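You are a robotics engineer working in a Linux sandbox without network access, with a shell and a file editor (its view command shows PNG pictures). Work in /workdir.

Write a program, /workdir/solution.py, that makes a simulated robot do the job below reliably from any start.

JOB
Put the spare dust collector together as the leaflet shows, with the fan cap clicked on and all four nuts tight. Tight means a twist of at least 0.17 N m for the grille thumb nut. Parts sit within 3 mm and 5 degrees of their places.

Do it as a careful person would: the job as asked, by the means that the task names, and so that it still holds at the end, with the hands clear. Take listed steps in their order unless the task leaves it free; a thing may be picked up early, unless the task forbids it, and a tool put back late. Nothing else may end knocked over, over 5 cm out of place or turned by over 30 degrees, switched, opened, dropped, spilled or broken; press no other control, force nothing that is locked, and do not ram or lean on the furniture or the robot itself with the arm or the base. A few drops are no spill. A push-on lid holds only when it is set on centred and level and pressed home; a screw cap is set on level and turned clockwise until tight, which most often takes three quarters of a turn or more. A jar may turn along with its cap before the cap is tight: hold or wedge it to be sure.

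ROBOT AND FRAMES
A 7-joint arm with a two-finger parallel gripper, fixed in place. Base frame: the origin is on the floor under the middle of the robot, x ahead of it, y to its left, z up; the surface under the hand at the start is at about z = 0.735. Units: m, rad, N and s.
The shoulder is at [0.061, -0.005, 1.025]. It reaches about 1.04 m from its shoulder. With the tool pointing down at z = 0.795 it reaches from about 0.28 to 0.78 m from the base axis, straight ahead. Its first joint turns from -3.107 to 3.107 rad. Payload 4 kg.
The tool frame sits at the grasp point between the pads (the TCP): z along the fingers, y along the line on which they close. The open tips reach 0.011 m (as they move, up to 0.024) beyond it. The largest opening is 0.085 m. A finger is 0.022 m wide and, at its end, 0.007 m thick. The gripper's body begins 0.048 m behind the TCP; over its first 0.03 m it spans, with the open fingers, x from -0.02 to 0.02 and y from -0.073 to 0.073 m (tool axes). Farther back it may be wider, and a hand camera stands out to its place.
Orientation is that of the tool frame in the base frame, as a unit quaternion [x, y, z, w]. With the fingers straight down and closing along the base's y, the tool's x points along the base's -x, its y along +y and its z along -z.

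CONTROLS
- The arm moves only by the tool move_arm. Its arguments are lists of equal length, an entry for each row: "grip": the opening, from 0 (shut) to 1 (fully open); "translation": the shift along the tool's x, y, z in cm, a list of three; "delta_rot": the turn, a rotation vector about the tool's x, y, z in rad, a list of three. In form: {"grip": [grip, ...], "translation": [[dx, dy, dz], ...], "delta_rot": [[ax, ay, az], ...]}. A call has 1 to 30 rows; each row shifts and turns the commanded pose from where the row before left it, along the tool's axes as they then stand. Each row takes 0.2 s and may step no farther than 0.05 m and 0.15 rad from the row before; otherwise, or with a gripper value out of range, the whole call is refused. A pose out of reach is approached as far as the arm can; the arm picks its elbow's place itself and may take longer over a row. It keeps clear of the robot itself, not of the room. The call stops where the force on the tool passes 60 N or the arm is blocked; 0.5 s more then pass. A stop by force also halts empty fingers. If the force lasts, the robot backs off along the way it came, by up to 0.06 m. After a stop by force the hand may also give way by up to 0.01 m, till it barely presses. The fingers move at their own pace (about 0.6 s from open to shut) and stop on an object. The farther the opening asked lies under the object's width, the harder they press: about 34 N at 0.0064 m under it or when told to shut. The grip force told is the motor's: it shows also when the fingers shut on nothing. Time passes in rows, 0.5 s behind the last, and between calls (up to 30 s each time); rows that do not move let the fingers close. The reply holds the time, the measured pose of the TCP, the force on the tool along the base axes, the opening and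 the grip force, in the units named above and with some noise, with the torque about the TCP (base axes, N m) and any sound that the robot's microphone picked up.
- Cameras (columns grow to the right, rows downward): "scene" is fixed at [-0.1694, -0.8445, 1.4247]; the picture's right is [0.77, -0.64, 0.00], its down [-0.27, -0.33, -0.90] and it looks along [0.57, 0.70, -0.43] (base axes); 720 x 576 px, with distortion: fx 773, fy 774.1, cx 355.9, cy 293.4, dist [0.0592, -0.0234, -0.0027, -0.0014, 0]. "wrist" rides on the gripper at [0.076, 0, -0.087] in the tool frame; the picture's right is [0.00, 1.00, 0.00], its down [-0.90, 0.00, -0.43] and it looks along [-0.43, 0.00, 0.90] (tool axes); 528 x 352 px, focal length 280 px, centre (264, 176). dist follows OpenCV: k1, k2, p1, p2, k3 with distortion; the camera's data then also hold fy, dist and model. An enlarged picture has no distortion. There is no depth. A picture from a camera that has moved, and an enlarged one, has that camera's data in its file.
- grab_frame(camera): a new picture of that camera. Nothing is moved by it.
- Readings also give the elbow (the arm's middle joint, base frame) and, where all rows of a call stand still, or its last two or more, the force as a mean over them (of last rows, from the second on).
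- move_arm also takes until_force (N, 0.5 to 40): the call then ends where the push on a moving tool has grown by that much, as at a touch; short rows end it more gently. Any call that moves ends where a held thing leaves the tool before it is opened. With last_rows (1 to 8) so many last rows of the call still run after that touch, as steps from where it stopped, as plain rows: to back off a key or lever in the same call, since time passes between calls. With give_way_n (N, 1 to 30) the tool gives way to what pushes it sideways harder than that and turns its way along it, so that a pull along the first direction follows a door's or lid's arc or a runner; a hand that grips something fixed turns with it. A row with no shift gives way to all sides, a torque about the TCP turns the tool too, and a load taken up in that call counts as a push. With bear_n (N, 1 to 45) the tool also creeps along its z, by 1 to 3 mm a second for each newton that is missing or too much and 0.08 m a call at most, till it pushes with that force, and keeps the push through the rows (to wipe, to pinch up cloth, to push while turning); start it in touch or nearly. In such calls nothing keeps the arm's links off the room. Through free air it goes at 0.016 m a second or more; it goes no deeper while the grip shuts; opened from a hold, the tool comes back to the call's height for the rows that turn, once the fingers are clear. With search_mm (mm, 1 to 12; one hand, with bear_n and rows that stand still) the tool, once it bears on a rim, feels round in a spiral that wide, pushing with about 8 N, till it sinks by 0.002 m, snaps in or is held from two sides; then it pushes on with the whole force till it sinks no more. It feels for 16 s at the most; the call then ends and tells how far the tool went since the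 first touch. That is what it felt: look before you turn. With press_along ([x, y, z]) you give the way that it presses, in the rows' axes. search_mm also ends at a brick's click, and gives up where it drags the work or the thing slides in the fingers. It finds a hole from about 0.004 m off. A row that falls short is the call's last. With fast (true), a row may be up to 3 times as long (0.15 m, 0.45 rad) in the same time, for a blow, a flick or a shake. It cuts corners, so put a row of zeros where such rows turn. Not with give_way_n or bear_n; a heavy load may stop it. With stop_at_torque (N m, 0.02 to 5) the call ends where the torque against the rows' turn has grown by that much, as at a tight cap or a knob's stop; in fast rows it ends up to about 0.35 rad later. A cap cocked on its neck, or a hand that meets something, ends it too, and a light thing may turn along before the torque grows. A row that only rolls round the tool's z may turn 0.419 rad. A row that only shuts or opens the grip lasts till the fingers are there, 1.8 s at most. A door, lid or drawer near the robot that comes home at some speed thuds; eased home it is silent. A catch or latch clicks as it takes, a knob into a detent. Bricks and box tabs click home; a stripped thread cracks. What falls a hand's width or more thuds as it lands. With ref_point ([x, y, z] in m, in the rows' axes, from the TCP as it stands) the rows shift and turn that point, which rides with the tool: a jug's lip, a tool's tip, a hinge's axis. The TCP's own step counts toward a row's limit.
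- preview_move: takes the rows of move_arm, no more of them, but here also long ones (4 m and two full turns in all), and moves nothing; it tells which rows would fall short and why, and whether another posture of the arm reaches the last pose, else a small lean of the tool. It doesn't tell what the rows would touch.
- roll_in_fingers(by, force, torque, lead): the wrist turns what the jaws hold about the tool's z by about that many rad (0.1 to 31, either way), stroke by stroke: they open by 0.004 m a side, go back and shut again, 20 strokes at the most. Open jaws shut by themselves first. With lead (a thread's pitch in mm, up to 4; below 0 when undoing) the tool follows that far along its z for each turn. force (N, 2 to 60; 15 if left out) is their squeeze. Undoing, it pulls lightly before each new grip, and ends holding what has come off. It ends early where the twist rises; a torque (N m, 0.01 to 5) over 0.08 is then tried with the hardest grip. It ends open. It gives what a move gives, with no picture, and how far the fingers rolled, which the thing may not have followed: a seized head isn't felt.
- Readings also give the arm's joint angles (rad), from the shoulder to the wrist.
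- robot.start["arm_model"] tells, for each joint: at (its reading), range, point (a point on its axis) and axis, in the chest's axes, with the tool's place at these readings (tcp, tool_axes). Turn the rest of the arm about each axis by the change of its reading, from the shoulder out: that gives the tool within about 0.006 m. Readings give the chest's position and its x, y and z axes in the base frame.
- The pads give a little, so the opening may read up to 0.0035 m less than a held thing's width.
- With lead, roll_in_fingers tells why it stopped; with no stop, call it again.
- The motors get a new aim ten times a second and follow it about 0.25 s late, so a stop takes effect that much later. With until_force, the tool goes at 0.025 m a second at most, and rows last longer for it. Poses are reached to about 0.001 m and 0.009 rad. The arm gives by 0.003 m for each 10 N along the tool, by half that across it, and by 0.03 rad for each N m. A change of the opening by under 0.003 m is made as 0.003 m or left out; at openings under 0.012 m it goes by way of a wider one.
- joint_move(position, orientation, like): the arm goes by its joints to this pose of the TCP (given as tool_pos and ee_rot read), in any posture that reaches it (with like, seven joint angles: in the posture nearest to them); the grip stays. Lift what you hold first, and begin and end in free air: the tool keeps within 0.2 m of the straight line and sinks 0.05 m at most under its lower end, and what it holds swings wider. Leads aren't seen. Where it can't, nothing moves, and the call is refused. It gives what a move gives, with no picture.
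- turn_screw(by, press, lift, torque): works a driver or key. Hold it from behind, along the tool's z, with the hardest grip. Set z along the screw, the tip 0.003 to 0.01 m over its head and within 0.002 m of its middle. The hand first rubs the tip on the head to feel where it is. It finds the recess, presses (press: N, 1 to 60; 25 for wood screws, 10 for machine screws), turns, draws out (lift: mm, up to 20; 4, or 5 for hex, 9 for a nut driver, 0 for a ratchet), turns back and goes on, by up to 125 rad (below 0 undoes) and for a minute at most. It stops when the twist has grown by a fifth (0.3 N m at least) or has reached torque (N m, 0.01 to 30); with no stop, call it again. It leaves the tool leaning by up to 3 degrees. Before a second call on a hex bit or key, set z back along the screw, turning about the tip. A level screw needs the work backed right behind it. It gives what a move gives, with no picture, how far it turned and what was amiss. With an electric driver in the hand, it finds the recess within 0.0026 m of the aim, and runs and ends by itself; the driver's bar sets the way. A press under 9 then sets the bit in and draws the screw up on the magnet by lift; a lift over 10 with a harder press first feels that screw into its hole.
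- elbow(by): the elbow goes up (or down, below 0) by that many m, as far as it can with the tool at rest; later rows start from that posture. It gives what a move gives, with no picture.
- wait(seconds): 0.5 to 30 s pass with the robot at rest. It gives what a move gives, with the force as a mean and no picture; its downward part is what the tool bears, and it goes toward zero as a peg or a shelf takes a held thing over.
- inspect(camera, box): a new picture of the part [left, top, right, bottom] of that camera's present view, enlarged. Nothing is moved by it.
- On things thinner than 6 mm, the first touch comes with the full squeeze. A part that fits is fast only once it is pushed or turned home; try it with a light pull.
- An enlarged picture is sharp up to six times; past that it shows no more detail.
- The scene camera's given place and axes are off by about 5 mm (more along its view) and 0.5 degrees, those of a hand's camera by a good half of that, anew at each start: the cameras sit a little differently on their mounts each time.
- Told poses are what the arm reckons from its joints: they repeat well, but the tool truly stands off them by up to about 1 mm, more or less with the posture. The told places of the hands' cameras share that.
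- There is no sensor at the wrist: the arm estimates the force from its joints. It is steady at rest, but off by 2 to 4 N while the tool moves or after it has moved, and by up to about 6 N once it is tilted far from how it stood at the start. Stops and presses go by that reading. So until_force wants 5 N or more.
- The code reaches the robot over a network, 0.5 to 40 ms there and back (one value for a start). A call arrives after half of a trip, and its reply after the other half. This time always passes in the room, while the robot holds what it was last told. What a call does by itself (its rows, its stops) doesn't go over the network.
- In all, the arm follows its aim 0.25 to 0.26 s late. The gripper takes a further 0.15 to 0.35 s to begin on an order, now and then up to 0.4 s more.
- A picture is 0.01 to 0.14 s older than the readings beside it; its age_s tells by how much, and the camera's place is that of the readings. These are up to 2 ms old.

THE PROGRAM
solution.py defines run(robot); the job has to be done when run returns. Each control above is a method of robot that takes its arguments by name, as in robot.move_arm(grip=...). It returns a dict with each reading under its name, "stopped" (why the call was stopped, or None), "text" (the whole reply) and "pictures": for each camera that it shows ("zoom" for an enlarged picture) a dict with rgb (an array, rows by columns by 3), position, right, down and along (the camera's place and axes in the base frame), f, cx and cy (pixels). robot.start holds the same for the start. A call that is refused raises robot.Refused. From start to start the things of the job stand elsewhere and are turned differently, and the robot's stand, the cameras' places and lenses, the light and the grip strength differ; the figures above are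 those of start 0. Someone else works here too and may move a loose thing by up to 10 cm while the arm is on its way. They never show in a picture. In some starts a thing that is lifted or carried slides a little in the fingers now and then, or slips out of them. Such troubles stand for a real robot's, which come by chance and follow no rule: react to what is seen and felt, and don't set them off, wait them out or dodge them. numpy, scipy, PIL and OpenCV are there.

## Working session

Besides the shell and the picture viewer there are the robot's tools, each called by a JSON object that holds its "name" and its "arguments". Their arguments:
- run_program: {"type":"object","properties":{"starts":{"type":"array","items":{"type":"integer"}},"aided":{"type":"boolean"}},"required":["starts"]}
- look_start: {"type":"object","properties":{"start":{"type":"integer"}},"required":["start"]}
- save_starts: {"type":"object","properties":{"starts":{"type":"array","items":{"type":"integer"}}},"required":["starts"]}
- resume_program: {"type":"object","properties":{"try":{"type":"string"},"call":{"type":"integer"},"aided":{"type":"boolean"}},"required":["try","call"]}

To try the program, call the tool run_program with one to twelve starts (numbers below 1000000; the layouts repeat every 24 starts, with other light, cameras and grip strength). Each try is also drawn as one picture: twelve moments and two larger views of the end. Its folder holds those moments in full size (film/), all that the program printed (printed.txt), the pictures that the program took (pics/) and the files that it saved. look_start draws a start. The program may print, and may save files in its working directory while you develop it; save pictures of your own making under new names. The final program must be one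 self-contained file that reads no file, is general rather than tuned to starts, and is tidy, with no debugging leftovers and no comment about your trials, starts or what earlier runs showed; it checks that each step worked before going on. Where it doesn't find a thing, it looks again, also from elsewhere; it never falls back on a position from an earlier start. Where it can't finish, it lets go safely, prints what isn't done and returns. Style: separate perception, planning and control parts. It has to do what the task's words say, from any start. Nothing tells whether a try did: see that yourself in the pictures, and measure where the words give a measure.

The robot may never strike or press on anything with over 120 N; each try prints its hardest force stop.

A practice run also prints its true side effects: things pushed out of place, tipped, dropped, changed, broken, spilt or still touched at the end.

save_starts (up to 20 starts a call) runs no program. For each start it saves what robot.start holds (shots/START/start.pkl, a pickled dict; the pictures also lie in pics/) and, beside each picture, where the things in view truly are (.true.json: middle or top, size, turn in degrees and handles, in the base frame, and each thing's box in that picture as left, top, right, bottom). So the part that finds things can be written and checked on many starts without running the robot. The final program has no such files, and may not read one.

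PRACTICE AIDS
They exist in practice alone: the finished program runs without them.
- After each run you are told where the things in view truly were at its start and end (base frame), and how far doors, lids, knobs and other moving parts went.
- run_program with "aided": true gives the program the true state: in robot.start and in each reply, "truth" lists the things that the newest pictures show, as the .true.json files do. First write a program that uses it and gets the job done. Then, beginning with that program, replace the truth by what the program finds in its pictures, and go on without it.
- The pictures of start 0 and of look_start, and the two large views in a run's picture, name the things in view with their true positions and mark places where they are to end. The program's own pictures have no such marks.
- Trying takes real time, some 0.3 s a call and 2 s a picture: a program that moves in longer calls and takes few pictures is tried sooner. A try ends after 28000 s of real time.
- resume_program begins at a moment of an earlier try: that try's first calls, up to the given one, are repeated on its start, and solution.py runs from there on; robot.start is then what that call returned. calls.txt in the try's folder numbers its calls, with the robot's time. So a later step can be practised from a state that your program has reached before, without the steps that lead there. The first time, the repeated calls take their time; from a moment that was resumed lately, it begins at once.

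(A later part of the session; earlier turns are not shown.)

```bash
cd /workdir && ls && ls dev tools src && wc -l src/* solution.py dev/final_034.py && cat tools/build.sh
```

```text
__pycache__
dev
pics
runs
shots
solution.py
src
start0
tools
view
dev:
collect.py
collect2.py
collect3.py
debug.py
dropsmall.py
dropwide.py
final_034.py
flipnut.py
glare.py
phys1.py
phys2.py
phys3.py
src_023
src_024
src_029
src_031
src_034
upset.py

src:
a_head.py
b_shapes.py
c_models.py
d_fit.py
e_part.py
explore_lib.py
f_find.py
g_reach.py
h_plan.py
k_arm.py
l_observer.py
m_hand.py
p_job.py

tools:
build.sh
cal19.npy
dev.py
dims.json
ed.py
fitdims.py
log.sh
mont.py
show.py
t_96.py
t_cal.py
t_close.py
t_closefit.py
t_crook.py
t_dbg.py
t_det.py
t_inside.py
t_loc.py
t_loc0.py
t_map.py
t_neg.py
t_ov.py
t_plan.py
t_right.py
t_show.py
t_wall.py
   101 src/a_head.py
   183 src/b_shapes.py
   173 src/c_models.py
   212 src/d_fit.py
    58 src/e_part.py
    62 src/explore_lib.py
   293 src/f_find.py
    92 src/g_reach.py
   368 src/h_plan.py
   130 src/k_arm.py
   184 src/l_observer.py
   212 src/m_hand.py
   324 src/p_job.py
  2449 solution.py
  2326 dev/final_034.py
  7167 total
#!/bin/bash
# usage: build.sh [extra dev file]
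cd /workdir; cat src/[a-y]_*.py "$@" > solution.py; python3 -m py_compile solution.py && wc -l solution.py
```

```bash
cd /workdir && cp dev/final_034.py solution.py && diff -r dev/src_034 src
```

```text
diff -r dev/src_034/h_plan.py src/h_plan.py
81,82c81,83
<     MOTOR: [Grip(39.9, 9.5, (0, 90)),
<             Grip(39.9, 11, (0,), (0, 11), tilt=ON_EDGE), Grip(39.9, 13, (0,), (0, 8), tilt=ON_SHAFT)],
---
>     MOTOR: [Grip(39.9, 9.5, (0, 90)), Grip(8, 29, squeeze=8, cost=0.6),
>             Grip(39.9, 11, (0,), (0, 11), tilt=ON_EDGE), Grip(39.9, 13, (0,), (0, 8), tilt=ON_SHAFT),
>             Grip(19.4, 28, (90,), (0, 11.5), 4, 0.6, (8, 15), ON_EDGE)],
85c86,87
<     SLEEVE: [Grip(15.9, 36), Grip(15.9, 2.5, (0,), (0, -14), tilt=ON_EDGE)],
---
>     SLEEVE: [Grip(15.9, 36), Grip(15.9, 2.5, (0,), (0, -14), tilt=ON_EDGE),
>              *[Grip(49.8, 2.5, (90,), (x, 0), cost=0.6, tilt=ON_EDGE) for x in (-8, -4, 0, 4, 8)]],
198c200
<                     moves.append((cost, grasp, pose))
---
>                     moves.append((grip.cost + cost, grasp, pose))
diff -r dev/src_034/m_hand.py src/m_hand.py
45a46
>         height = TRAVEL_HEIGHT + 30 * MM
47a49
>             height = self.arm.aim.p[2]
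50c52
<         self.arm.travel(over, max(over.p[2], self.arm.aim.p[2]))
---
>         self.arm.travel(over, max(over.p[2], height))
```

```bash
cd /workdir && cat src/a_head.py src/b_shapes.py src/c_models.py
```

```text
"""Assembles the spare dust collector in the order of its leaflet.

Sections: geometry, part models, perception, planning, control, the job.
Lengths are in metres unless they are multiplied by MM; angles are in radians.
"""
import contextlib
import itertools
import math

import cv2
import numpy as np
from scipy.optimize import least_squares
from scipy.spatial.transform import Rotation

MM = 0.001
UP = np.array([0.0, 0.0, 1.0])
TABLE = 0.735


# =============================================================================
# Geometry
# =============================================================================

def turn(vector):
    """Rotation matrix of a rotation vector."""
    return cv2.Rodrigues(np.asarray(vector, float))[0]


def turn_of(matrix):
    """Rotation vector of a rotation matrix."""
    return Rotation.from_matrix(matrix).as_rotvec()


def yawed(angle):
    return turn([0.0, 0.0, angle])


def unit(vectors):
    vectors = np.asarray(vectors, float)
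    return vectors / np.maximum(np.linalg.norm(vectors, axis=-1, keepdims=True), 1e-12)


def norm(vector):
    return math.hypot(*vector)


def wrap(angle, period=2 * math.pi):
    return (angle + period / 2) % period - period / 2


def turn_between(a, b):
    """The smallest rotation that takes direction a to direction b."""
    axis = np.cross(a, b)
    if norm(axis) < 1e-9 and np.dot(a, b) < 0:
        return turn(math.pi * unit(np.cross(a, [0.6, 0.8, 0.0])))
    return turn(unit(axis) * math.atan2(norm(axis), np.dot(a, b)))


class Pose:
    """A rigid placement: rotation R and position p."""

    def __init__(self, p=(0.0, 0.0, 0.0), R=None):
        self.p = np.array(p, float)
        self.R = np.eye(3) if R is None else np.array(R, float)

    @staticmethod
    def flat(x, y, z, yaw=0.0):
        return Pose((x, y, z), yawed(yaw))

    def __matmul__(self, other):
        return Pose(self.p + self.R @ other.p, self.R @ other.R)

    def __call__(self, points):
        return np.asarray(points) @ self.R.T + self.p

    def inverse(self):
        return Pose(-self.R.T @ self.p, self.R.T)

    def shifted(self, shift):
        return Pose(self.p + shift, self.R)

    def raised(self, height):
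        return self.shifted(height * UP)

    def turned(self, vector, about=None):
        """Turned by a rotation vector about a point, both in the outer frame."""
        about = self.p if about is None else np.asarray(about)
        rotation = turn(vector)
        return Pose(about + rotation @ (self.p - about), rotation @ self.R)

    def toward(self, other, share):
        return Pose(self.p + share * (other.p - self.p),
                    self.R @ turn(share * turn_of(self.R.T @ other.R)))

    @property
    def yaw(self):
        return math.atan2(self.R[1, 0] - self.R[0, 1], self.R[0, 0] + self.R[1, 1])

    @property
    def tilt(self):
        return math.acos(min(1.0, max(-1.0, self.R[2, 2])))


# =============================================================================
# Part models
# =============================================================================

CORNERS = ((1, 1), (-1, 1), (-1, -1), (1, -1))


class Block:
    """An upright prism on a rounded rectangle, solid or with a bore (sizes in mm).

    `edges` names the edges that show in pictures: T top, t top of the bore, B bottom, U bottom
    from below only, b bottom of the bore, S upright outline. `fillet` rounds the top edge and
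    `foot` the bottom edge.
    """

    def __init__(self, half, radius, heights, at=(0, 0), bore=None, edges="TtBbS", fillet=0.0,
                 foot=0.0, lobes=None, place=None):
        self.half = np.broadcast_to(np.array(half, float), 2) * MM
        self.radius = radius * MM
        self.low, self.high = heights[0] * MM, heights[1] * MM
        self.bore = None if bore is None else (
            np.broadcast_to(np.array(bore[0], float), 2) * MM, bore[1] * MM)
        self.edges, self.fillet, self.foot, self.lobes = edges, fillet * MM, foot * MM, lobes
        self.place = place or Pose((at[0] * MM, at[1] * MM, 0.0))

    @staticmethod
    def disc(radius, heights, at=(0, 0), bore=None, **options):
        return Block(radius, radius, heights, at, bore and (bore, bore), **options)

    @staticmethod
    def outline(half, radius, step):
        """Points and outward normals round a rounded rectangle."""
        points, normals = [], []
        for k, sign in enumerate(CORNERS):
            centre = (half - radius) * sign
            count = int(round(radius * math.pi / 2 / step + 0.25))
            if half.max() - radius < 1e-5:
                count = max(count, 5)
            angles = (k + (np.arange(count) + 0.5) / max(count, 1)) * math.pi / 2
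            arc = np.c_[np.cos(angles), np.sin(angles)]
            points.append(centre + radius * arc)
            normals.append(arc)
            out = np.array([(0, 1), (-1, 0), (0, -1), (1, 0)][k], float)
            length = 2 * (half - radius)[k % 2]
            count = int(round(length / step))
            run = (np.arange(count) + 0.5)[:, None] / max(count, 1) * length
            points.append(centre + radius * out + run * np.array([-out[1], out[0]]))
            normals.append(np.tile(out, (count, 1)))
        return np.vstack(points), np.vstack(normals)

    def rim(self, step):
        if self.lobes is None:
            return self.outline(self.half, self.radius, step)
        count, depth = self.lobes[0], self.lobes[1] * MM
        angles = np.arange(6 * count) * math.pi / (3 * count)
        radial = np.c_[np.cos(angles), np.sin(angles)]
        reach = self.radius - depth * (1 - np.cos(count * angles)) / 2
        slope = depth * count * np.sin(count * angles) / 2 / reach
        return radial * reach[:, None], unit(radial + slope[:, None] * radial[:, ::-1] * (-1, 1))

    def samples(self, eye, step):
        """Edge points as seen from `eye`: rows of point and tangent."""
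        eye = self.place.inverse()(eye)
        rows = []

        def ring(points, normals, height, face=UP, fillet=0.0):
            point = np.c_[points, np.full(len(points), height)]
            out = np.c_[normals, np.zeros(len(points))]
            tangent = np.cross(UP, out)
            point -= fillet * (out + face)
            side = unit(np.cross(tangent, point - eye))
            side *= np.sign((side * (out + face)).sum(1))[:, None]
            outline = (side @ face > -0.05) & ((side * out).sum(1) > -0.05)
            rows.append(np.hstack([point + fillet * side, tangent])[outline | (fillet == 0)])

        below = eye[2] < self.low
        if "T" in self.edges:
            ring(*self.rim(step), self.high, UP, self.fillet)
        if "B" in self.edges or ("U" in self.edges and below):
            ring(*self.rim(step), self.low, -UP, self.foot)
        if self.bore is not None and ("b" if below else "t") in self.edges:
            ring(*self.outline(*self.bore, step), self.low if below else self.high)
        if "S" in self.edges:
            low, top = self.low + self.foot, self.high - self.fillet
            count = max(2, int(round((top - low) / step)))
            heights = low + (np.arange(count) + 0.5) / count * (top - low)
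            radius = self.radius - (0 if self.lobes is None else 0.15 * self.lobes[1] * MM)
            for sign in CORNERS:
                centre = (self.half - self.radius) * sign
                away = eye[:2] - centre
                if norm(away) < max(radius * 1.05, 0.12 * abs(eye[2] - top)):
                    continue
                for side in (-1, 1):
                    angle = math.atan2(away[1], away[0]) + side * math.acos(radius / norm(away))
                    out = np.array([math.cos(angle), math.sin(angle)])
                    if (out * sign).min() >= 0:
                        line = np.tile(np.r_[centre + radius * out, 0, UP], (count, 1))
                        line[:, 2] = heights
                        rows.append(line)
        rows = np.vstack(rows) if rows else np.zeros((0, 6))
        return np.hstack([self.place(rows[:, :3]), rows[:, 3:] @ self.place.R.T])

    @staticmethod
    def depth(points, half, radius):
        """Signed distance of plane points from a rounded rectangle."""
        q = np.abs(points) - (half - radius)
        outside = np.hypot(np.maximum(q[..., 0], 0), np.maximum(q[..., 1], 0))
        return outside + np.minimum(np.maximum(q[..., 0], q[..., 1]), 0) - radius

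    def distance(self, points):
        """Signed distance of points from the block."""
        points = self.place.inverse()(points)
        side = self.depth(points[:, :2], self.half, self.radius)
        if self.bore is not None:
            side = np.maximum(side, -self.depth(points[:, :2], *self.bore))
        upright = np.maximum(points[:, 2] - self.high, self.low - points[:, 2])
        outside = np.hypot(np.maximum(side, 0), np.maximum(upright, 0))
        return outside + np.minimum(np.maximum(side, upright), 0)

    def skin(self, step=5 * MM):
        """Points on the block's upright faces."""
        rim = self.rim(step)[0]
        heights = np.linspace(self.low, self.high, 1 + int((self.high - self.low) / step + 0.9))
        return self.place(np.vstack([np.c_[rim, np.full(len(rim), z)] for z in heights]))

    def hides(self, points, eye, margin):
        """Which points lie behind the block; a margin grows it (or shrinks it, below 0)."""
        local = self.place.inverse()
        points, eye = local(points), local(eye)
        if margin < 0:
            margin -= 0.3 * self.fillet
        high = np.r_[self.half, self.high] + margin
        low = np.r_[-self.half, self.low] - margin
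        ray = eye - points
        ray[np.abs(ray) < 1e-9] = 1e-9
        a, b = (low - points) / ray, (high - points) / ray
        enter = np.maximum(np.minimum(a, b).max(1), 0)
        leave = np.minimum(np.maximum(a, b).min(1), 1)
        hidden = enter < leave
        index = np.flatnonzero(hidden)
        if len(index):
            shares = enter[index, None] + (leave - enter)[index, None] * np.linspace(0.002, 0.998, 14)
            path = points[index, None, :2] + shares[..., None] * ray[index, None, :2]
            if self.lobes is not None and margin < 0:
                margin -= self.lobes[1] * MM
            inside = self.depth(path, self.half, self.radius) < margin
            if self.bore is not None:
                inside &= self.depth(path, *self.bore) > -margin
            hidden[index] = inside.any(1)
        return hidden


class Blade(Block):
    """A flat blade that widens along its x from a root to a tip with rounded corners."""

    def __init__(self, root, tip, radius, thickness, place):
        super().__init__((tip[0], tip[1] + 1), 0, (-thickness / 2, thickness / 2), edges="TB",
                         place=place)
        self.root, self.tip = np.array(root) * MM, np.array(tip) * MM
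        self.corner = radius * MM
        self.flank = unit([self.root[1] - self.tip[1], self.tip[0] - self.root[0]])

    def rim(self, step):
        along = np.array([self.flank[1], -self.flank[0]])
        centre_x = self.tip[0] - self.corner
        start = self.root - self.corner * self.flank
        centre = start + along * (centre_x - start[0]) / along[0]
        angles = np.array([0.25, 0.5, 0.75]) * math.atan2(self.flank[1], self.flank[0])
        arc = np.c_[np.cos(angles), np.sin(angles)]
        shares = np.linspace(0.1, 1, max(3, int(0.02 / step)))[:, None]
        points = np.vstack([start + shares * (centre - start) + self.corner * self.flank,
                            centre + self.corner * arc,
                            [(self.tip[0], centre[1] * share) for share in (0.25, 0.75)]])
        normals = np.vstack([np.tile(self.flank, (len(shares), 1)), arc, [(1, 0), (1, 0)]])
        return np.vstack([points, points * (1, -1)]), np.vstack([normals, normals * (1, -1)])

    def depth(self, points, half, radius):
        folded = np.stack([points[..., 0], np.abs(points[..., 1])], -1)
        flank, end = (folded - self.root) @ self.flank, folded[..., 0] - self.tip[0]
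        corner = 0.62 * (flank + end) + 0.3 * self.corner
        return np.maximum.reduce([flank, end, corner, self.root[0] - folded[..., 0]])


STUDS = [(61 * a, 61 * b) for a, b in CORNERS]

# Ways in which a part can lie, as rotation vectors (x, y).
UPRIGHT, FLIPPED = (0.0, 0.0), (math.pi, 0.0)
ON_EDGE, ON_SIDE, ON_SHAFT = (math.pi / 2, 0.0), (0.0, math.pi / 2), (2.35, 0.0)


class Kind:
    """A kind of part: its blocks (origin in the middle of its underside) and how to tell it.

    `period` is the turn about its axis that maps it onto itself (0 for a round part), `face`
    the height of the edges by which it is spotted from above, and `tones` names the tone
    that it has at some points of its top. `falls` lists the other ways in which it can lie,
    `body` is the tone that it shows then, and `hollows` tell its underside from its top.
    """

    def __init__(self, name, count, period, face, blocks, falls=(), body=None, hollows=(), **tones):
        self.name, self.count, self.period, self.blocks = name, count, period, blocks
        self.tilts, self.body, self.hollows = (UPRIGHT, *falls), body, hollows
        self.face = face * MM
        self.tones = {tone: np.array(points) * MM for tone, points in tones.items()}
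        corners = np.vstack([block.place(np.array([
            (a * block.half[0], b * block.half[1], height)
            for a, b in CORNERS for height in (block.low, block.high)])) for block in blocks])
        self.half = np.abs(corners[:, :2]).max(0)
        self.height = corners[:, 2].max()
        self.middle = np.array([0.0, 0.0, self.height / 2])
        self.step = min(3.5 * MM, max(0.9 * MM, max(2 * self.half.max(), self.height) / 40))
        self.skin = np.vstack([block.skin() for block in blocks])
        self.radius = float(np.hypot(self.skin[:, 0], self.skin[:, 1]).max())
        self.wide = self.radius > 80 * MM
        centre = np.array([0.0, 0.0, blocks[0].high / 2])
        self.core = centre + 0.7 * (blocks[0].skin() - centre)

    def hides(self, points, eye, margin):
        hidden = np.zeros(len(points), bool)
        for block in self.blocks:
            hidden |= block.hides(points, eye, margin)
        return hidden

    def visible_edges(self, eye):
        rows = np.vstack([block.samples(eye, self.step) for block in self.blocks])
        lifted = rows[:, :3] + 0.3 * MM * unit(eye - rows[:, :3])
        return rows[~self.hides(lifted, eye, -0.12 * MM)]

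    def distance(self, points):
        return np.min([block.distance(points) for block in self.blocks], axis=0)

    def lying(self, tilt):
        """The part turned by a rotation vector (x, y), resting on z = 0, its middle over the origin."""
        pose = Pose(R=turn([*tilt, 0.0]))
        return pose.shifted(-np.r_[pose(self.middle)[:2], pose(self.skin)[:, 2].min() * any(tilt)])

    def alike(self, pose, most=24):
        """The poses in which the part fills the same room as in this one."""
        count = min(most, round(2 * math.pi / self.period)) if self.period else most
        return [pose @ Pose(R=yawed(2 * math.pi * k / count)) for k in range(count)]

    def nearest_like(self, pose, yaw):
        return min(self.alike(pose), key=lambda like: abs(wrap(like.yaw - yaw)))

    def upturned(self, pose):
        """The pose with top and underside swapped that has most nearly the same outline."""
        widest = self.skin[np.hypot(*self.skin[:, :2].T) > 0.8 * self.radius, 2]
        return pose @ Pose((0, 0, widest.min() + widest.max()), turn([*FLIPPED, 0]))

    def steady(self, pose):
        """The pose, told as its like that is nearest to a way of lying, and that way."""
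        return min(((like, self.lying(tilt)) for like in self.alike(pose) for tilt in self.tilts),
                   key=lambda pair: round((pair[0] @ pair[1].inverse()).tilt, 6))


def circle(radius, height, count=8):
    return [(radius * math.cos(angle), radius * math.sin(angle), height)
            for angle in (np.arange(count) + 0.5) * 2 * math.pi / count]


def hole(x):
    """Points in a round hollow, points round it, and the share of their light under which it shows."""
    return (*(np.array(circle(radius, 0, 12)) + (x, 0, 0) for radius in (2.2, 6.5)), 0.82)


def gap(side):
    """The same for the hollow between a filter's last pleat and its wall."""
    return (*(np.array([(x, side * y, 0) for x in (-10, 0, 10) for y in rows])
              for rows in ((44.5, 45, 45.5), range(30, 43))), 0.58)


HOUSING = Kind("housing", 1, math.pi / 2, 60.5, [
    Block(80, 12.5, (4, 60.5), bore=(76.5, 9.2)),
    Block(78, 10.5, (0, 11.6), edges=""),
    Block(78, 10.5, (11.5, 11.6), bore=(76.5, 9.2), edges="t"),
    Block(24.5, 5, (11.6, 19), bore=(20.5, 3.4), edges="TtB"),
    *[Block.disc(3, (11.6, 98.9), at, edges="TS", fillet=1.2) for at in STUDS]])

MOTOR = Kind("motor", 1, math.pi / 2, 19.6, [
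    Block(19.95, 5.1, (0, 19.4), fillet=0.8, foot=0.8),
    Block.disc(14, (19.4, 19.8), edges="T"),
    Block.disc(4, (19.8, 42.4), edges="TS", fillet=1.2)],
    (ON_EDGE, ON_SHAFT), "dark", dark=circle(20, 19.4, 4))

FAN = Kind("fan wheel", 1, 2 * math.pi / 7, 6, [
    Block.disc(12.9, (0, 17), bore=4.35, edges="TtUb"),
    *[Blade((12, 4.15), (47.8, 12.5), 4.5, 1.6,
            Pose((0, 0, 5.2 * MM), yawed(k * 2 * math.pi / 7) @ turn([0.29, 0, 0])))
      for k in range(7)]], (FLIPPED,), "red", red=circle(9, 17))

CAP = Kind("fan cap", 1, 0, 9.6, [Block.disc(9.43, (0, 9.9), fillet=1, foot=1)],
           (FLIPPED, ON_EDGE), "dark", [hole(0)], dark=circle(5.5, 9.9))

SLEEVE = Kind("spacer sleeve", 4, 0, 49.8, [Block.disc(7.96, (0.3, 49.8), bore=3.6)], (ON_EDGE,),
              light=circle(5.8, 49.8), dark=circle(1, 49.8))

FRAME = Kind("filter frame", 1, math.pi, 22.2, [
    Block(80, 12.5, (0.3, 22.1), bore=(76.9, 9.5)),
    Block(78, 10.5, (0, 5), edges=""),
    Block(78, 10.5, (4.9, 5), bore=(76.9, 9.5), edges="t"),
    Block((2.05, 30), 1, (5, 21.7), edges="T"),
    *[Block.disc(7.55, (5, 23), at, bore=3.45, edges="TtS") for at in STUDS],
    *[Block((23.6, 51.6), 3.1, (5, 10), (x, 0), bore=((20.5, 48.5), 1), edges="Tt")
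      for x in (-36, 36)],
    *[Block((17, 14), 1, (4.9, 5), (x, y), bore=((15.85, 12.85), 0.5), edges="t")
      for x in (-36, 36) for y in (-31, 0, 31)]])

FILTER = Kind("filter", 2, math.pi, 16.8, [
    Block((19.95, 47.9), 1.9, (0.1, 16.8), bore=((18, 46.1), 0.5)),
    Block((18.5, 46.5), 0.5, (0, 15), edges="")], (FLIPPED, ON_SIDE, ON_EDGE), "teal", [gap(-1), gap(1)],
    teal=[(x, y, 16.8) for x in (-19, 19) for y in range(-40, 41, 10)])

GRILLE = Kind("grille", 1, 2 * math.pi, 3, [
    Block(80, 12.7, (0, 3), edges="T"),
    Block.disc(6.85, (3, 18), fillet=1),
    *[Block.disc(2.9, (3, 13.7), (x, 62), fillet=1) for x in (-26, 26)],
    *[Block.disc(5, (2.9, 3), at, bore=3.35, edges="t") for at in STUDS],
    *[Block((20, 3), 1, (2.9, 3), (x, y), bore=((18.4, 1.95), 1.9), edges="t")
      for x in (-36, 36) for y in range(-45, 37, 9)]],
    dark=[(x, -45, 3) for x in (-46, -36, -26, 26, 36, 46)],
    light=[(x, 45, 3) for x in (-46, -36, -26, 26, 36, 46)])

NUT = Kind("thumb nut", 4, math.pi / 6, 13.9, [
    Block.disc(12.52, (0.1, 13.9), bore=3.38, lobes=(12, 0.97))], (ON_EDGE,), "dark", dark=circle(8, 13.9))

REST = Kind("wrist rest", 1, math.pi, 22, [Block((42, 15), 9.3, (0, 24), fillet=3.5, foot=3.5)],
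            (FLIPPED, ON_EDGE, ON_SIDE), "red", [hole(-26), hole(26)],
            red=[(x, y, 24) for x in (-30, 0, 30) for y in (-7, 7)])

KINDS = (HOUSING, FRAME, GRILLE, FAN, REST, FILTER, MOTOR, NUT, SLEEVE, CAP)

OPENING = 85.1 * MM
PAD_HALF_WIDTH = 11 * MM
CAMERA = Pose((76.3 * MM, 0.1 * MM, -85.8 * MM),
              np.array([[0, 1, 0], [-0.90268, 0, -0.43031], [-0.43031, 0, 0.90268]]).T)


def tip_reach(width):
    """How far the fingertips lie beyond the TCP at an opening."""
    return math.sqrt((57.5 * MM) ** 2 - (width / 2 - 5.7 * MM) ** 2) - 33.3 * MM


def finger_blocks(width):
    """Pads, fingers and links in the tool frame."""
    tip, gap = tip_reach(width) / MM, width / 2 / MM
    sizes = ((11, 0, 7.5, tip - 38, tip), (8, 7, 13.5, tip - 38, tip - 14),
             (19.5, 1, 15, tip - 70, tip - 38), (13.5, 1, 32, tip - 70, tip - 39))
    return [Block((half, (outer - inner) / 2), 0, (low, high), (0, side * (gap + (inner + outer) / 2)))
            for half, inner, outer, low, high in sizes for side in (-1, 1)]


HAND_BODY = [Block((20, 70), 5, (-95, -52)), Block((38, 43), 30, (-140, -78)),
             Block.disc(47, (-310, -140)), Block((42, 48), 10, (-172, -136), (42, 0)),
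             Block((21, 18), 3, (-122, -78), (83, 0))]
```

```bash
cd /workdir && cat src/d_fit.py src/e_part.py
```

```text
# =============================================================================
# Perception
# =============================================================================

DIRECTIONS = 8


def sample(image, pixels):
    """Bilinear values of an image at an array of (column, row) points."""
    pixels = np.asarray(pixels, np.float32)
    grid = pixels.reshape(len(pixels), -1, 2)
    values = cv2.remap(image, grid, None, cv2.INTER_LINEAR, borderMode=cv2.BORDER_REPLICATE)
    return values.reshape(pixels.shape[:-1] + image.shape[2:])


def gradients(image, blur):
    smooth = cv2.GaussianBlur(image, (0, 0), blur)
    return (cv2.Scharr(smooth, cv2.CV_32F, 1, 0, scale=1 / 32),
            cv2.Scharr(smooth, cv2.CV_32F, 0, 1, scale=1 / 32))


def direction_bins(normals):
    angles = np.arctan2(normals[..., 1], normals[..., 0])
    return np.round(angles / math.pi * DIRECTIONS).astype(int) % DIRECTIONS


def edge_distances(gx, gy, floor):
    """For each direction, the distance of every pixel from the nearest edge that faces that way."""
    xx, yy, xy = (gx * gx).mean(2), (gy * gy).mean(2), (gx * gy).mean(2)
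    angle = 0.5 * np.arctan2(2 * xy, xx - yy)
    strength = np.sqrt(xx + yy) * 16
    edges = cv2.Canny((strength * np.cos(angle)).astype(np.int16),
                      (strength * np.sin(angle)).astype(np.int16),
                      16 * floor, 26 * floor, L2gradient=True) > 0
    maps = []
    for k in range(DIRECTIONS):
        facing = np.abs(wrap(angle - k * math.pi / DIRECTIONS, math.pi)) < math.pi / DIRECTIONS
        maps.append(cv2.distanceTransform((~(edges & facing)).astype(np.uint8), cv2.DIST_L2, 3))
    return np.minimum(maps, 99.0)


def camera_pose(picture):
    axes = np.array([picture["right"], picture["down"], picture["along"]]).T
    return Pose(picture["position"], Rotation.from_matrix(axes).as_matrix())


class View:
    """An enlarged picture of the hand camera, with the tool pose and opening it was taken at.

    `seat` is the told place of the camera on the tool and `mount` its true offset from there.
    """

    def __init__(self, picture, mount, width, seat=CAMERA):
        self.image = np.asarray(picture["rgb"], np.float32)
        self.size = np.array(self.image.shape[1::-1])
        self.f = picture["f"]
        self.centre = np.array([picture["cx"], picture["cy"]]) - 0.5
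        self.told = camera_pose(picture)
        self.camera = self.told @ mount
        self.tool = self.told @ seat.inverse()
        self.fingers = finger_blocks(width)
        self.gx, self.gy = gradients(self.image, 0.8)
        grain = float(np.percentile(np.sqrt((self.gx ** 2 + self.gy ** 2).mean(2)), 30))
        self.floor = min(max(1.6, 3.0 * grain), 4.5)
        self.distances = edge_distances(self.gx, self.gy, self.floor)
        self.white = float(np.percentile(self.image.mean(2), 92))

    def project(self, points):
        local = self.camera.inverse()(points)
        return self.centre + self.f * local[..., :2] / np.maximum(local[..., 2:], 1e-3)

    def rays(self, pixels):
        local = (np.asarray(pixels) - self.centre) / self.f
        return unit(np.concatenate([local, np.ones_like(local[..., :1])], -1)) @ self.camera.R.T

    def colours(self, points):
        return sample(self.image, self.project(points))

    def shows(self, points, others=(), border=3):
        """Which points lie in the picture, clear of the fingers and of the other parts."""
        pixels = self.project(points)
        seen = ((pixels > border) & (pixels < self.size - 1 - border)).all(1)
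        local = self.tool.inverse()
        for block in self.fingers:
            seen &= ~block.hides(local(points), local(self.camera.p), 1.0 * MM)
        for kind, pose in others:
            local = pose.inverse()
            lifted = points + 1.5 * MM * unit(self.camera.p - points)
            seen &= ~kind.hides(local(lifted), local(self.camera.p), 0.4 * MM)
        return seen

    def motion(self, points, about):
        """Pixel motion of points for each shift along, and turn about, the base axes (n, 2, 6)."""
        local = self.camera.inverse()(points)
        slope = np.zeros((len(points), 2, 3))
        slope[:, 0, 0] = slope[:, 1, 1] = 1
        slope[:, :, 2] = -local[:, :2] / local[:, 2:]
        slope = slope * (self.f / local[:, 2])[:, None, None] @ self.camera.R.T
        return np.concatenate([slope, np.cross((points - about)[:, None], slope)], axis=2)

    def nearest_edges(self, pixels, normals, reach):
        """Offset along each normal to the best edge within reach, and whether there is one."""
        steps = np.arange(-math.ceil(reach) - 1, math.ceil(reach) + 1.1, 0.5)
        line = pixels[:, None] + steps[None, :, None] * normals[:, None]
        tangents = normals[:, ::-1] * (-1, 1)
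        gx, gy = (np.mean([sample(g, line + k * tangents[:, None]) for k in (-1.2, 0, 1.2)], axis=0)
                  for g in (self.gx, self.gy))
        nx, ny = normals[:, 0, None, None], normals[:, 1, None, None]
        across = np.sqrt(((gx * nx + gy * ny) ** 2).mean(2))
        along = np.sqrt(((gy * nx - gx * ny) ** 2).mean(2))
        middle = across[:, 1:-1]
        peak = ((middle >= across[:, 2:]) & (middle > across[:, :-2]) & (middle > self.floor)
                & (along[:, 1:-1] < 0.6 * middle))
        merit = peak * np.sqrt(np.minimum(middle, 25)) * np.exp(-(steps[1:-1] / reach) ** 2 * 1.5)
        best, rows = merit.argmax(1) + 1, np.arange(len(pixels))
        before, here, after = (across[rows, best + k] for k in (-1, 0, 1))
        offsets = steps[best] + 0.25 * (before - after) / np.minimum(before - 2 * here + after, -1e-6)
        found = (merit.max(1) > 0) & (np.abs(offsets) <= reach)
        return np.where(found, offsets, 0.0), found


def spread(shift, angles, axes=None):
    """Covariance of a pose from deviations (mm and degrees) along the given axes."""
    deviations = np.r_[np.broadcast_to(shift, 3) * MM, np.radians(np.broadcast_to(angles, 3))]
    frame = np.kron(np.eye(2), np.eye(3) if axes is None else axes)
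    return frame @ np.diag(deviations ** 2) @ frame.T


def nudged(kind, pose, change):
    """The pose after a shift and a turn about the part's middle."""
    return pose.turned(change[3:], pose(kind.middle)).shifted(change[:3])


def change_between(kind, start, end):
    return np.r_[end(kind.middle) - start(kind.middle), turn_of(end.R @ start.R.T)]


class Match:
    """A model laid on one picture: its pose, how much of it was found and how firmly."""

    def __init__(self, pose, support=0.0, share=0.0, information=None, covariance=None):
        self.pose, self.support, self.share = pose, support, share
        self.information, self.covariance = information, covariance


def model_edges(kind, pose, view, others):
    """Edge points of a model that the view should show, their pixels, normals and share of all."""
    rows = kind.visible_edges(pose.inverse()(view.camera.p))
    points = pose(rows[:, :3])
    pixels = view.project(points)
    tangents = view.project(points + 1e-4 * rows[:, 3:6] @ pose.R.T) - pixels
    seen = view.shows(points, others) if len(points) else np.zeros(0, bool)
    normals = unit(tangents[:, ::-1] * (-1, 1))
    return points[seen], pixels[seen], normals[seen], seen.sum() / max(len(seen), 1)


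def coarse_change(view, pixels, normals, motion, covariance):
    """The change of pose, within the covariance, that best lays the points on the picture's edges."""
    random = np.random.default_rng(0)
    chosen = random.permutation(len(pixels))[:220]
    pixels, bins = pixels[chosen], direction_bins(normals[chosen])
    root = np.linalg.cholesky(covariance + 1e-14 * np.eye(6))
    motion = motion[chosen] @ root
    extent = math.sqrt((motion ** 2).sum((1, 2)).mean())
    if extent < 1.5:
        return np.zeros(6)
    motion = motion.reshape(-1, 6).astype(np.float32)
    trials, scale = random.normal(size=(2500, 6)) * 1.2, 1.0
    trials[0] = 0
    while True:
        tolerance = max(1.5, 0.3 * scale * extent)
        moved = (trials.astype(np.float32) @ motion.T).reshape(len(trials), -1, 2) + pixels + 0.5
        columns = np.clip(moved[..., 0].astype(int), 0, view.size[0] - 1)
        rows = np.clip(moved[..., 1].astype(int), 0, view.size[1] - 1)
        merit = np.maximum(0, 1 - view.distances[bins, rows, columns] / (1.5 * tolerance)).mean(1)
        best = trials[np.argsort(0.002 * (trials ** 2).sum(1) - merit)[:25]]
        if scale * extent < 2.0:
            return root @ best[0]
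        scale *= 0.5
        trials = np.repeat(best, 32, axis=0) + random.normal(size=(800, 6)) * scale * 0.7
        trials[:25] = best


def match(kind, view, guess, covariance, others=()):
    """Lay a model on a picture, starting from a guess of the given covariance."""
    pose = guess
    points, pixels, normals, share = model_edges(kind, pose, view, others)
    if len(points) < 12:
        return Match(guess)
    pose = nudged(kind, pose, coarse_change(
        view, pixels, normals, view.motion(points, pose(kind.middle)), covariance))
    prior = np.linalg.inv(covariance + 1e-14 * np.eye(6))
    pixel_size = norm(pose(kind.middle) - view.camera.p) / view.f
    noise = math.hypot(0.3, 0.05 * MM / pixel_size)
    for reach in (9, 6, 4):
        points, pixels, normals, share = model_edges(kind, pose, view, others)
        if len(points) < 12:
            return Match(guess)
        local = pose.inverse()(points)
        for _ in range(3):
            points = pose(local)
            offsets, found = view.nearest_edges(view.project(points), normals, reach * noise + 0.5)
            slope = np.einsum("ni,nij->nj", normals, view.motion(points, pose(kind.middle)))
            weights = found / (1 + (offsets / (0.4 * reach * noise)) ** 2)
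            weights *= min(1.0, 30 / len(points)) / noise ** 2
            information = slope.T @ (slope * weights[:, None])
            pull = slope.T @ (offsets * weights) - prior @ change_between(kind, guess, pose)
            pose = nudged(kind, pose, np.linalg.solve(information + prior, pull))
    support = float((found & (np.abs(offsets) < 3 * noise)).mean())
    return Match(pose, support, share, information, np.linalg.inv(information + prior))


class Part:
    """A part with its estimated pose and the covariance of that estimate."""

    def __init__(self, kind, pose, covariance):
        self.kind, self.pose, self.covariance = kind, pose, covariance
        self.fitted = False

    @property
    def middle(self):
        return self.pose(self.kind.middle)

    @property
    def fallen(self):
        return self.pose.tilt > (0.8 if self.kind.wide else 0.3)

    def carry(self, motion):
        frame = np.kron(np.eye(2), motion.R)
        self.pose, self.covariance = motion @ self.pose, frame @ self.covariance @ frame.T

    def noise(self, found, view):
        """Covariance of a match, with what a single picture gets wrong about depth and tilt."""
        ray = self.middle - view.camera.p
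        size = max(self.kind.radius, self.kind.height / 4)
        depth = math.hypot(0.25, 0.08 * norm(ray) / size)
        return found.covariance + spread((0.15, 0.15, depth), math.hypot(0.1, 0.015 / size),
                                         turn_between(UP, unit(ray)))

    def surprise(self, found, view):
        """How many deviations a match lies from the estimate."""
        change = change_between(self.kind, self.pose, found.pose)
        return math.sqrt(change @ np.linalg.solve(self.covariance + self.noise(found, view), change))

    def fuse(self, found, view):
        gain = self.covariance @ np.linalg.inv(self.covariance + self.noise(found, view))
        self.pose = nudged(self.kind, self.pose, gain @ change_between(self.kind, self.pose, found.pose))
        self.covariance = (np.eye(6) - gain) @ self.covariance
        self.covariance = (self.covariance + self.covariance.T) / 2


def calibrate(housing, sightings):
    """The camera's offset on its mount and the housing's pose, from views and their matches."""
    seen = [(view.told, view.camera.inverse() @ found.pose,
             np.linalg.cholesky(np.linalg.inv(found.covariance + spread(0.25, 0.04))).T)
            for view, found in sightings]

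    def poses(values):
        return Pose(values[:3], turn(values[3:6])), nudged(HOUSING, housing, values[6:])

    def residuals(values):
        mount, pose = poses(values)
        misfits = [weight @ change_between(HOUSING, pose, told @ mount @ local)
                   for told, local, weight in seen]
        return np.r_[np.concatenate(misfits), values[:3] / (4 * MM), values[3:6] / 0.006,
                     (pose.p[2] - TABLE) / (0.4 * MM), pose.R[:2, 2] / 0.002]

    return poses(least_squares(residuals, np.zeros(12), x_scale=1e-3, loss="soft_l1", f_scale=2).x)
```

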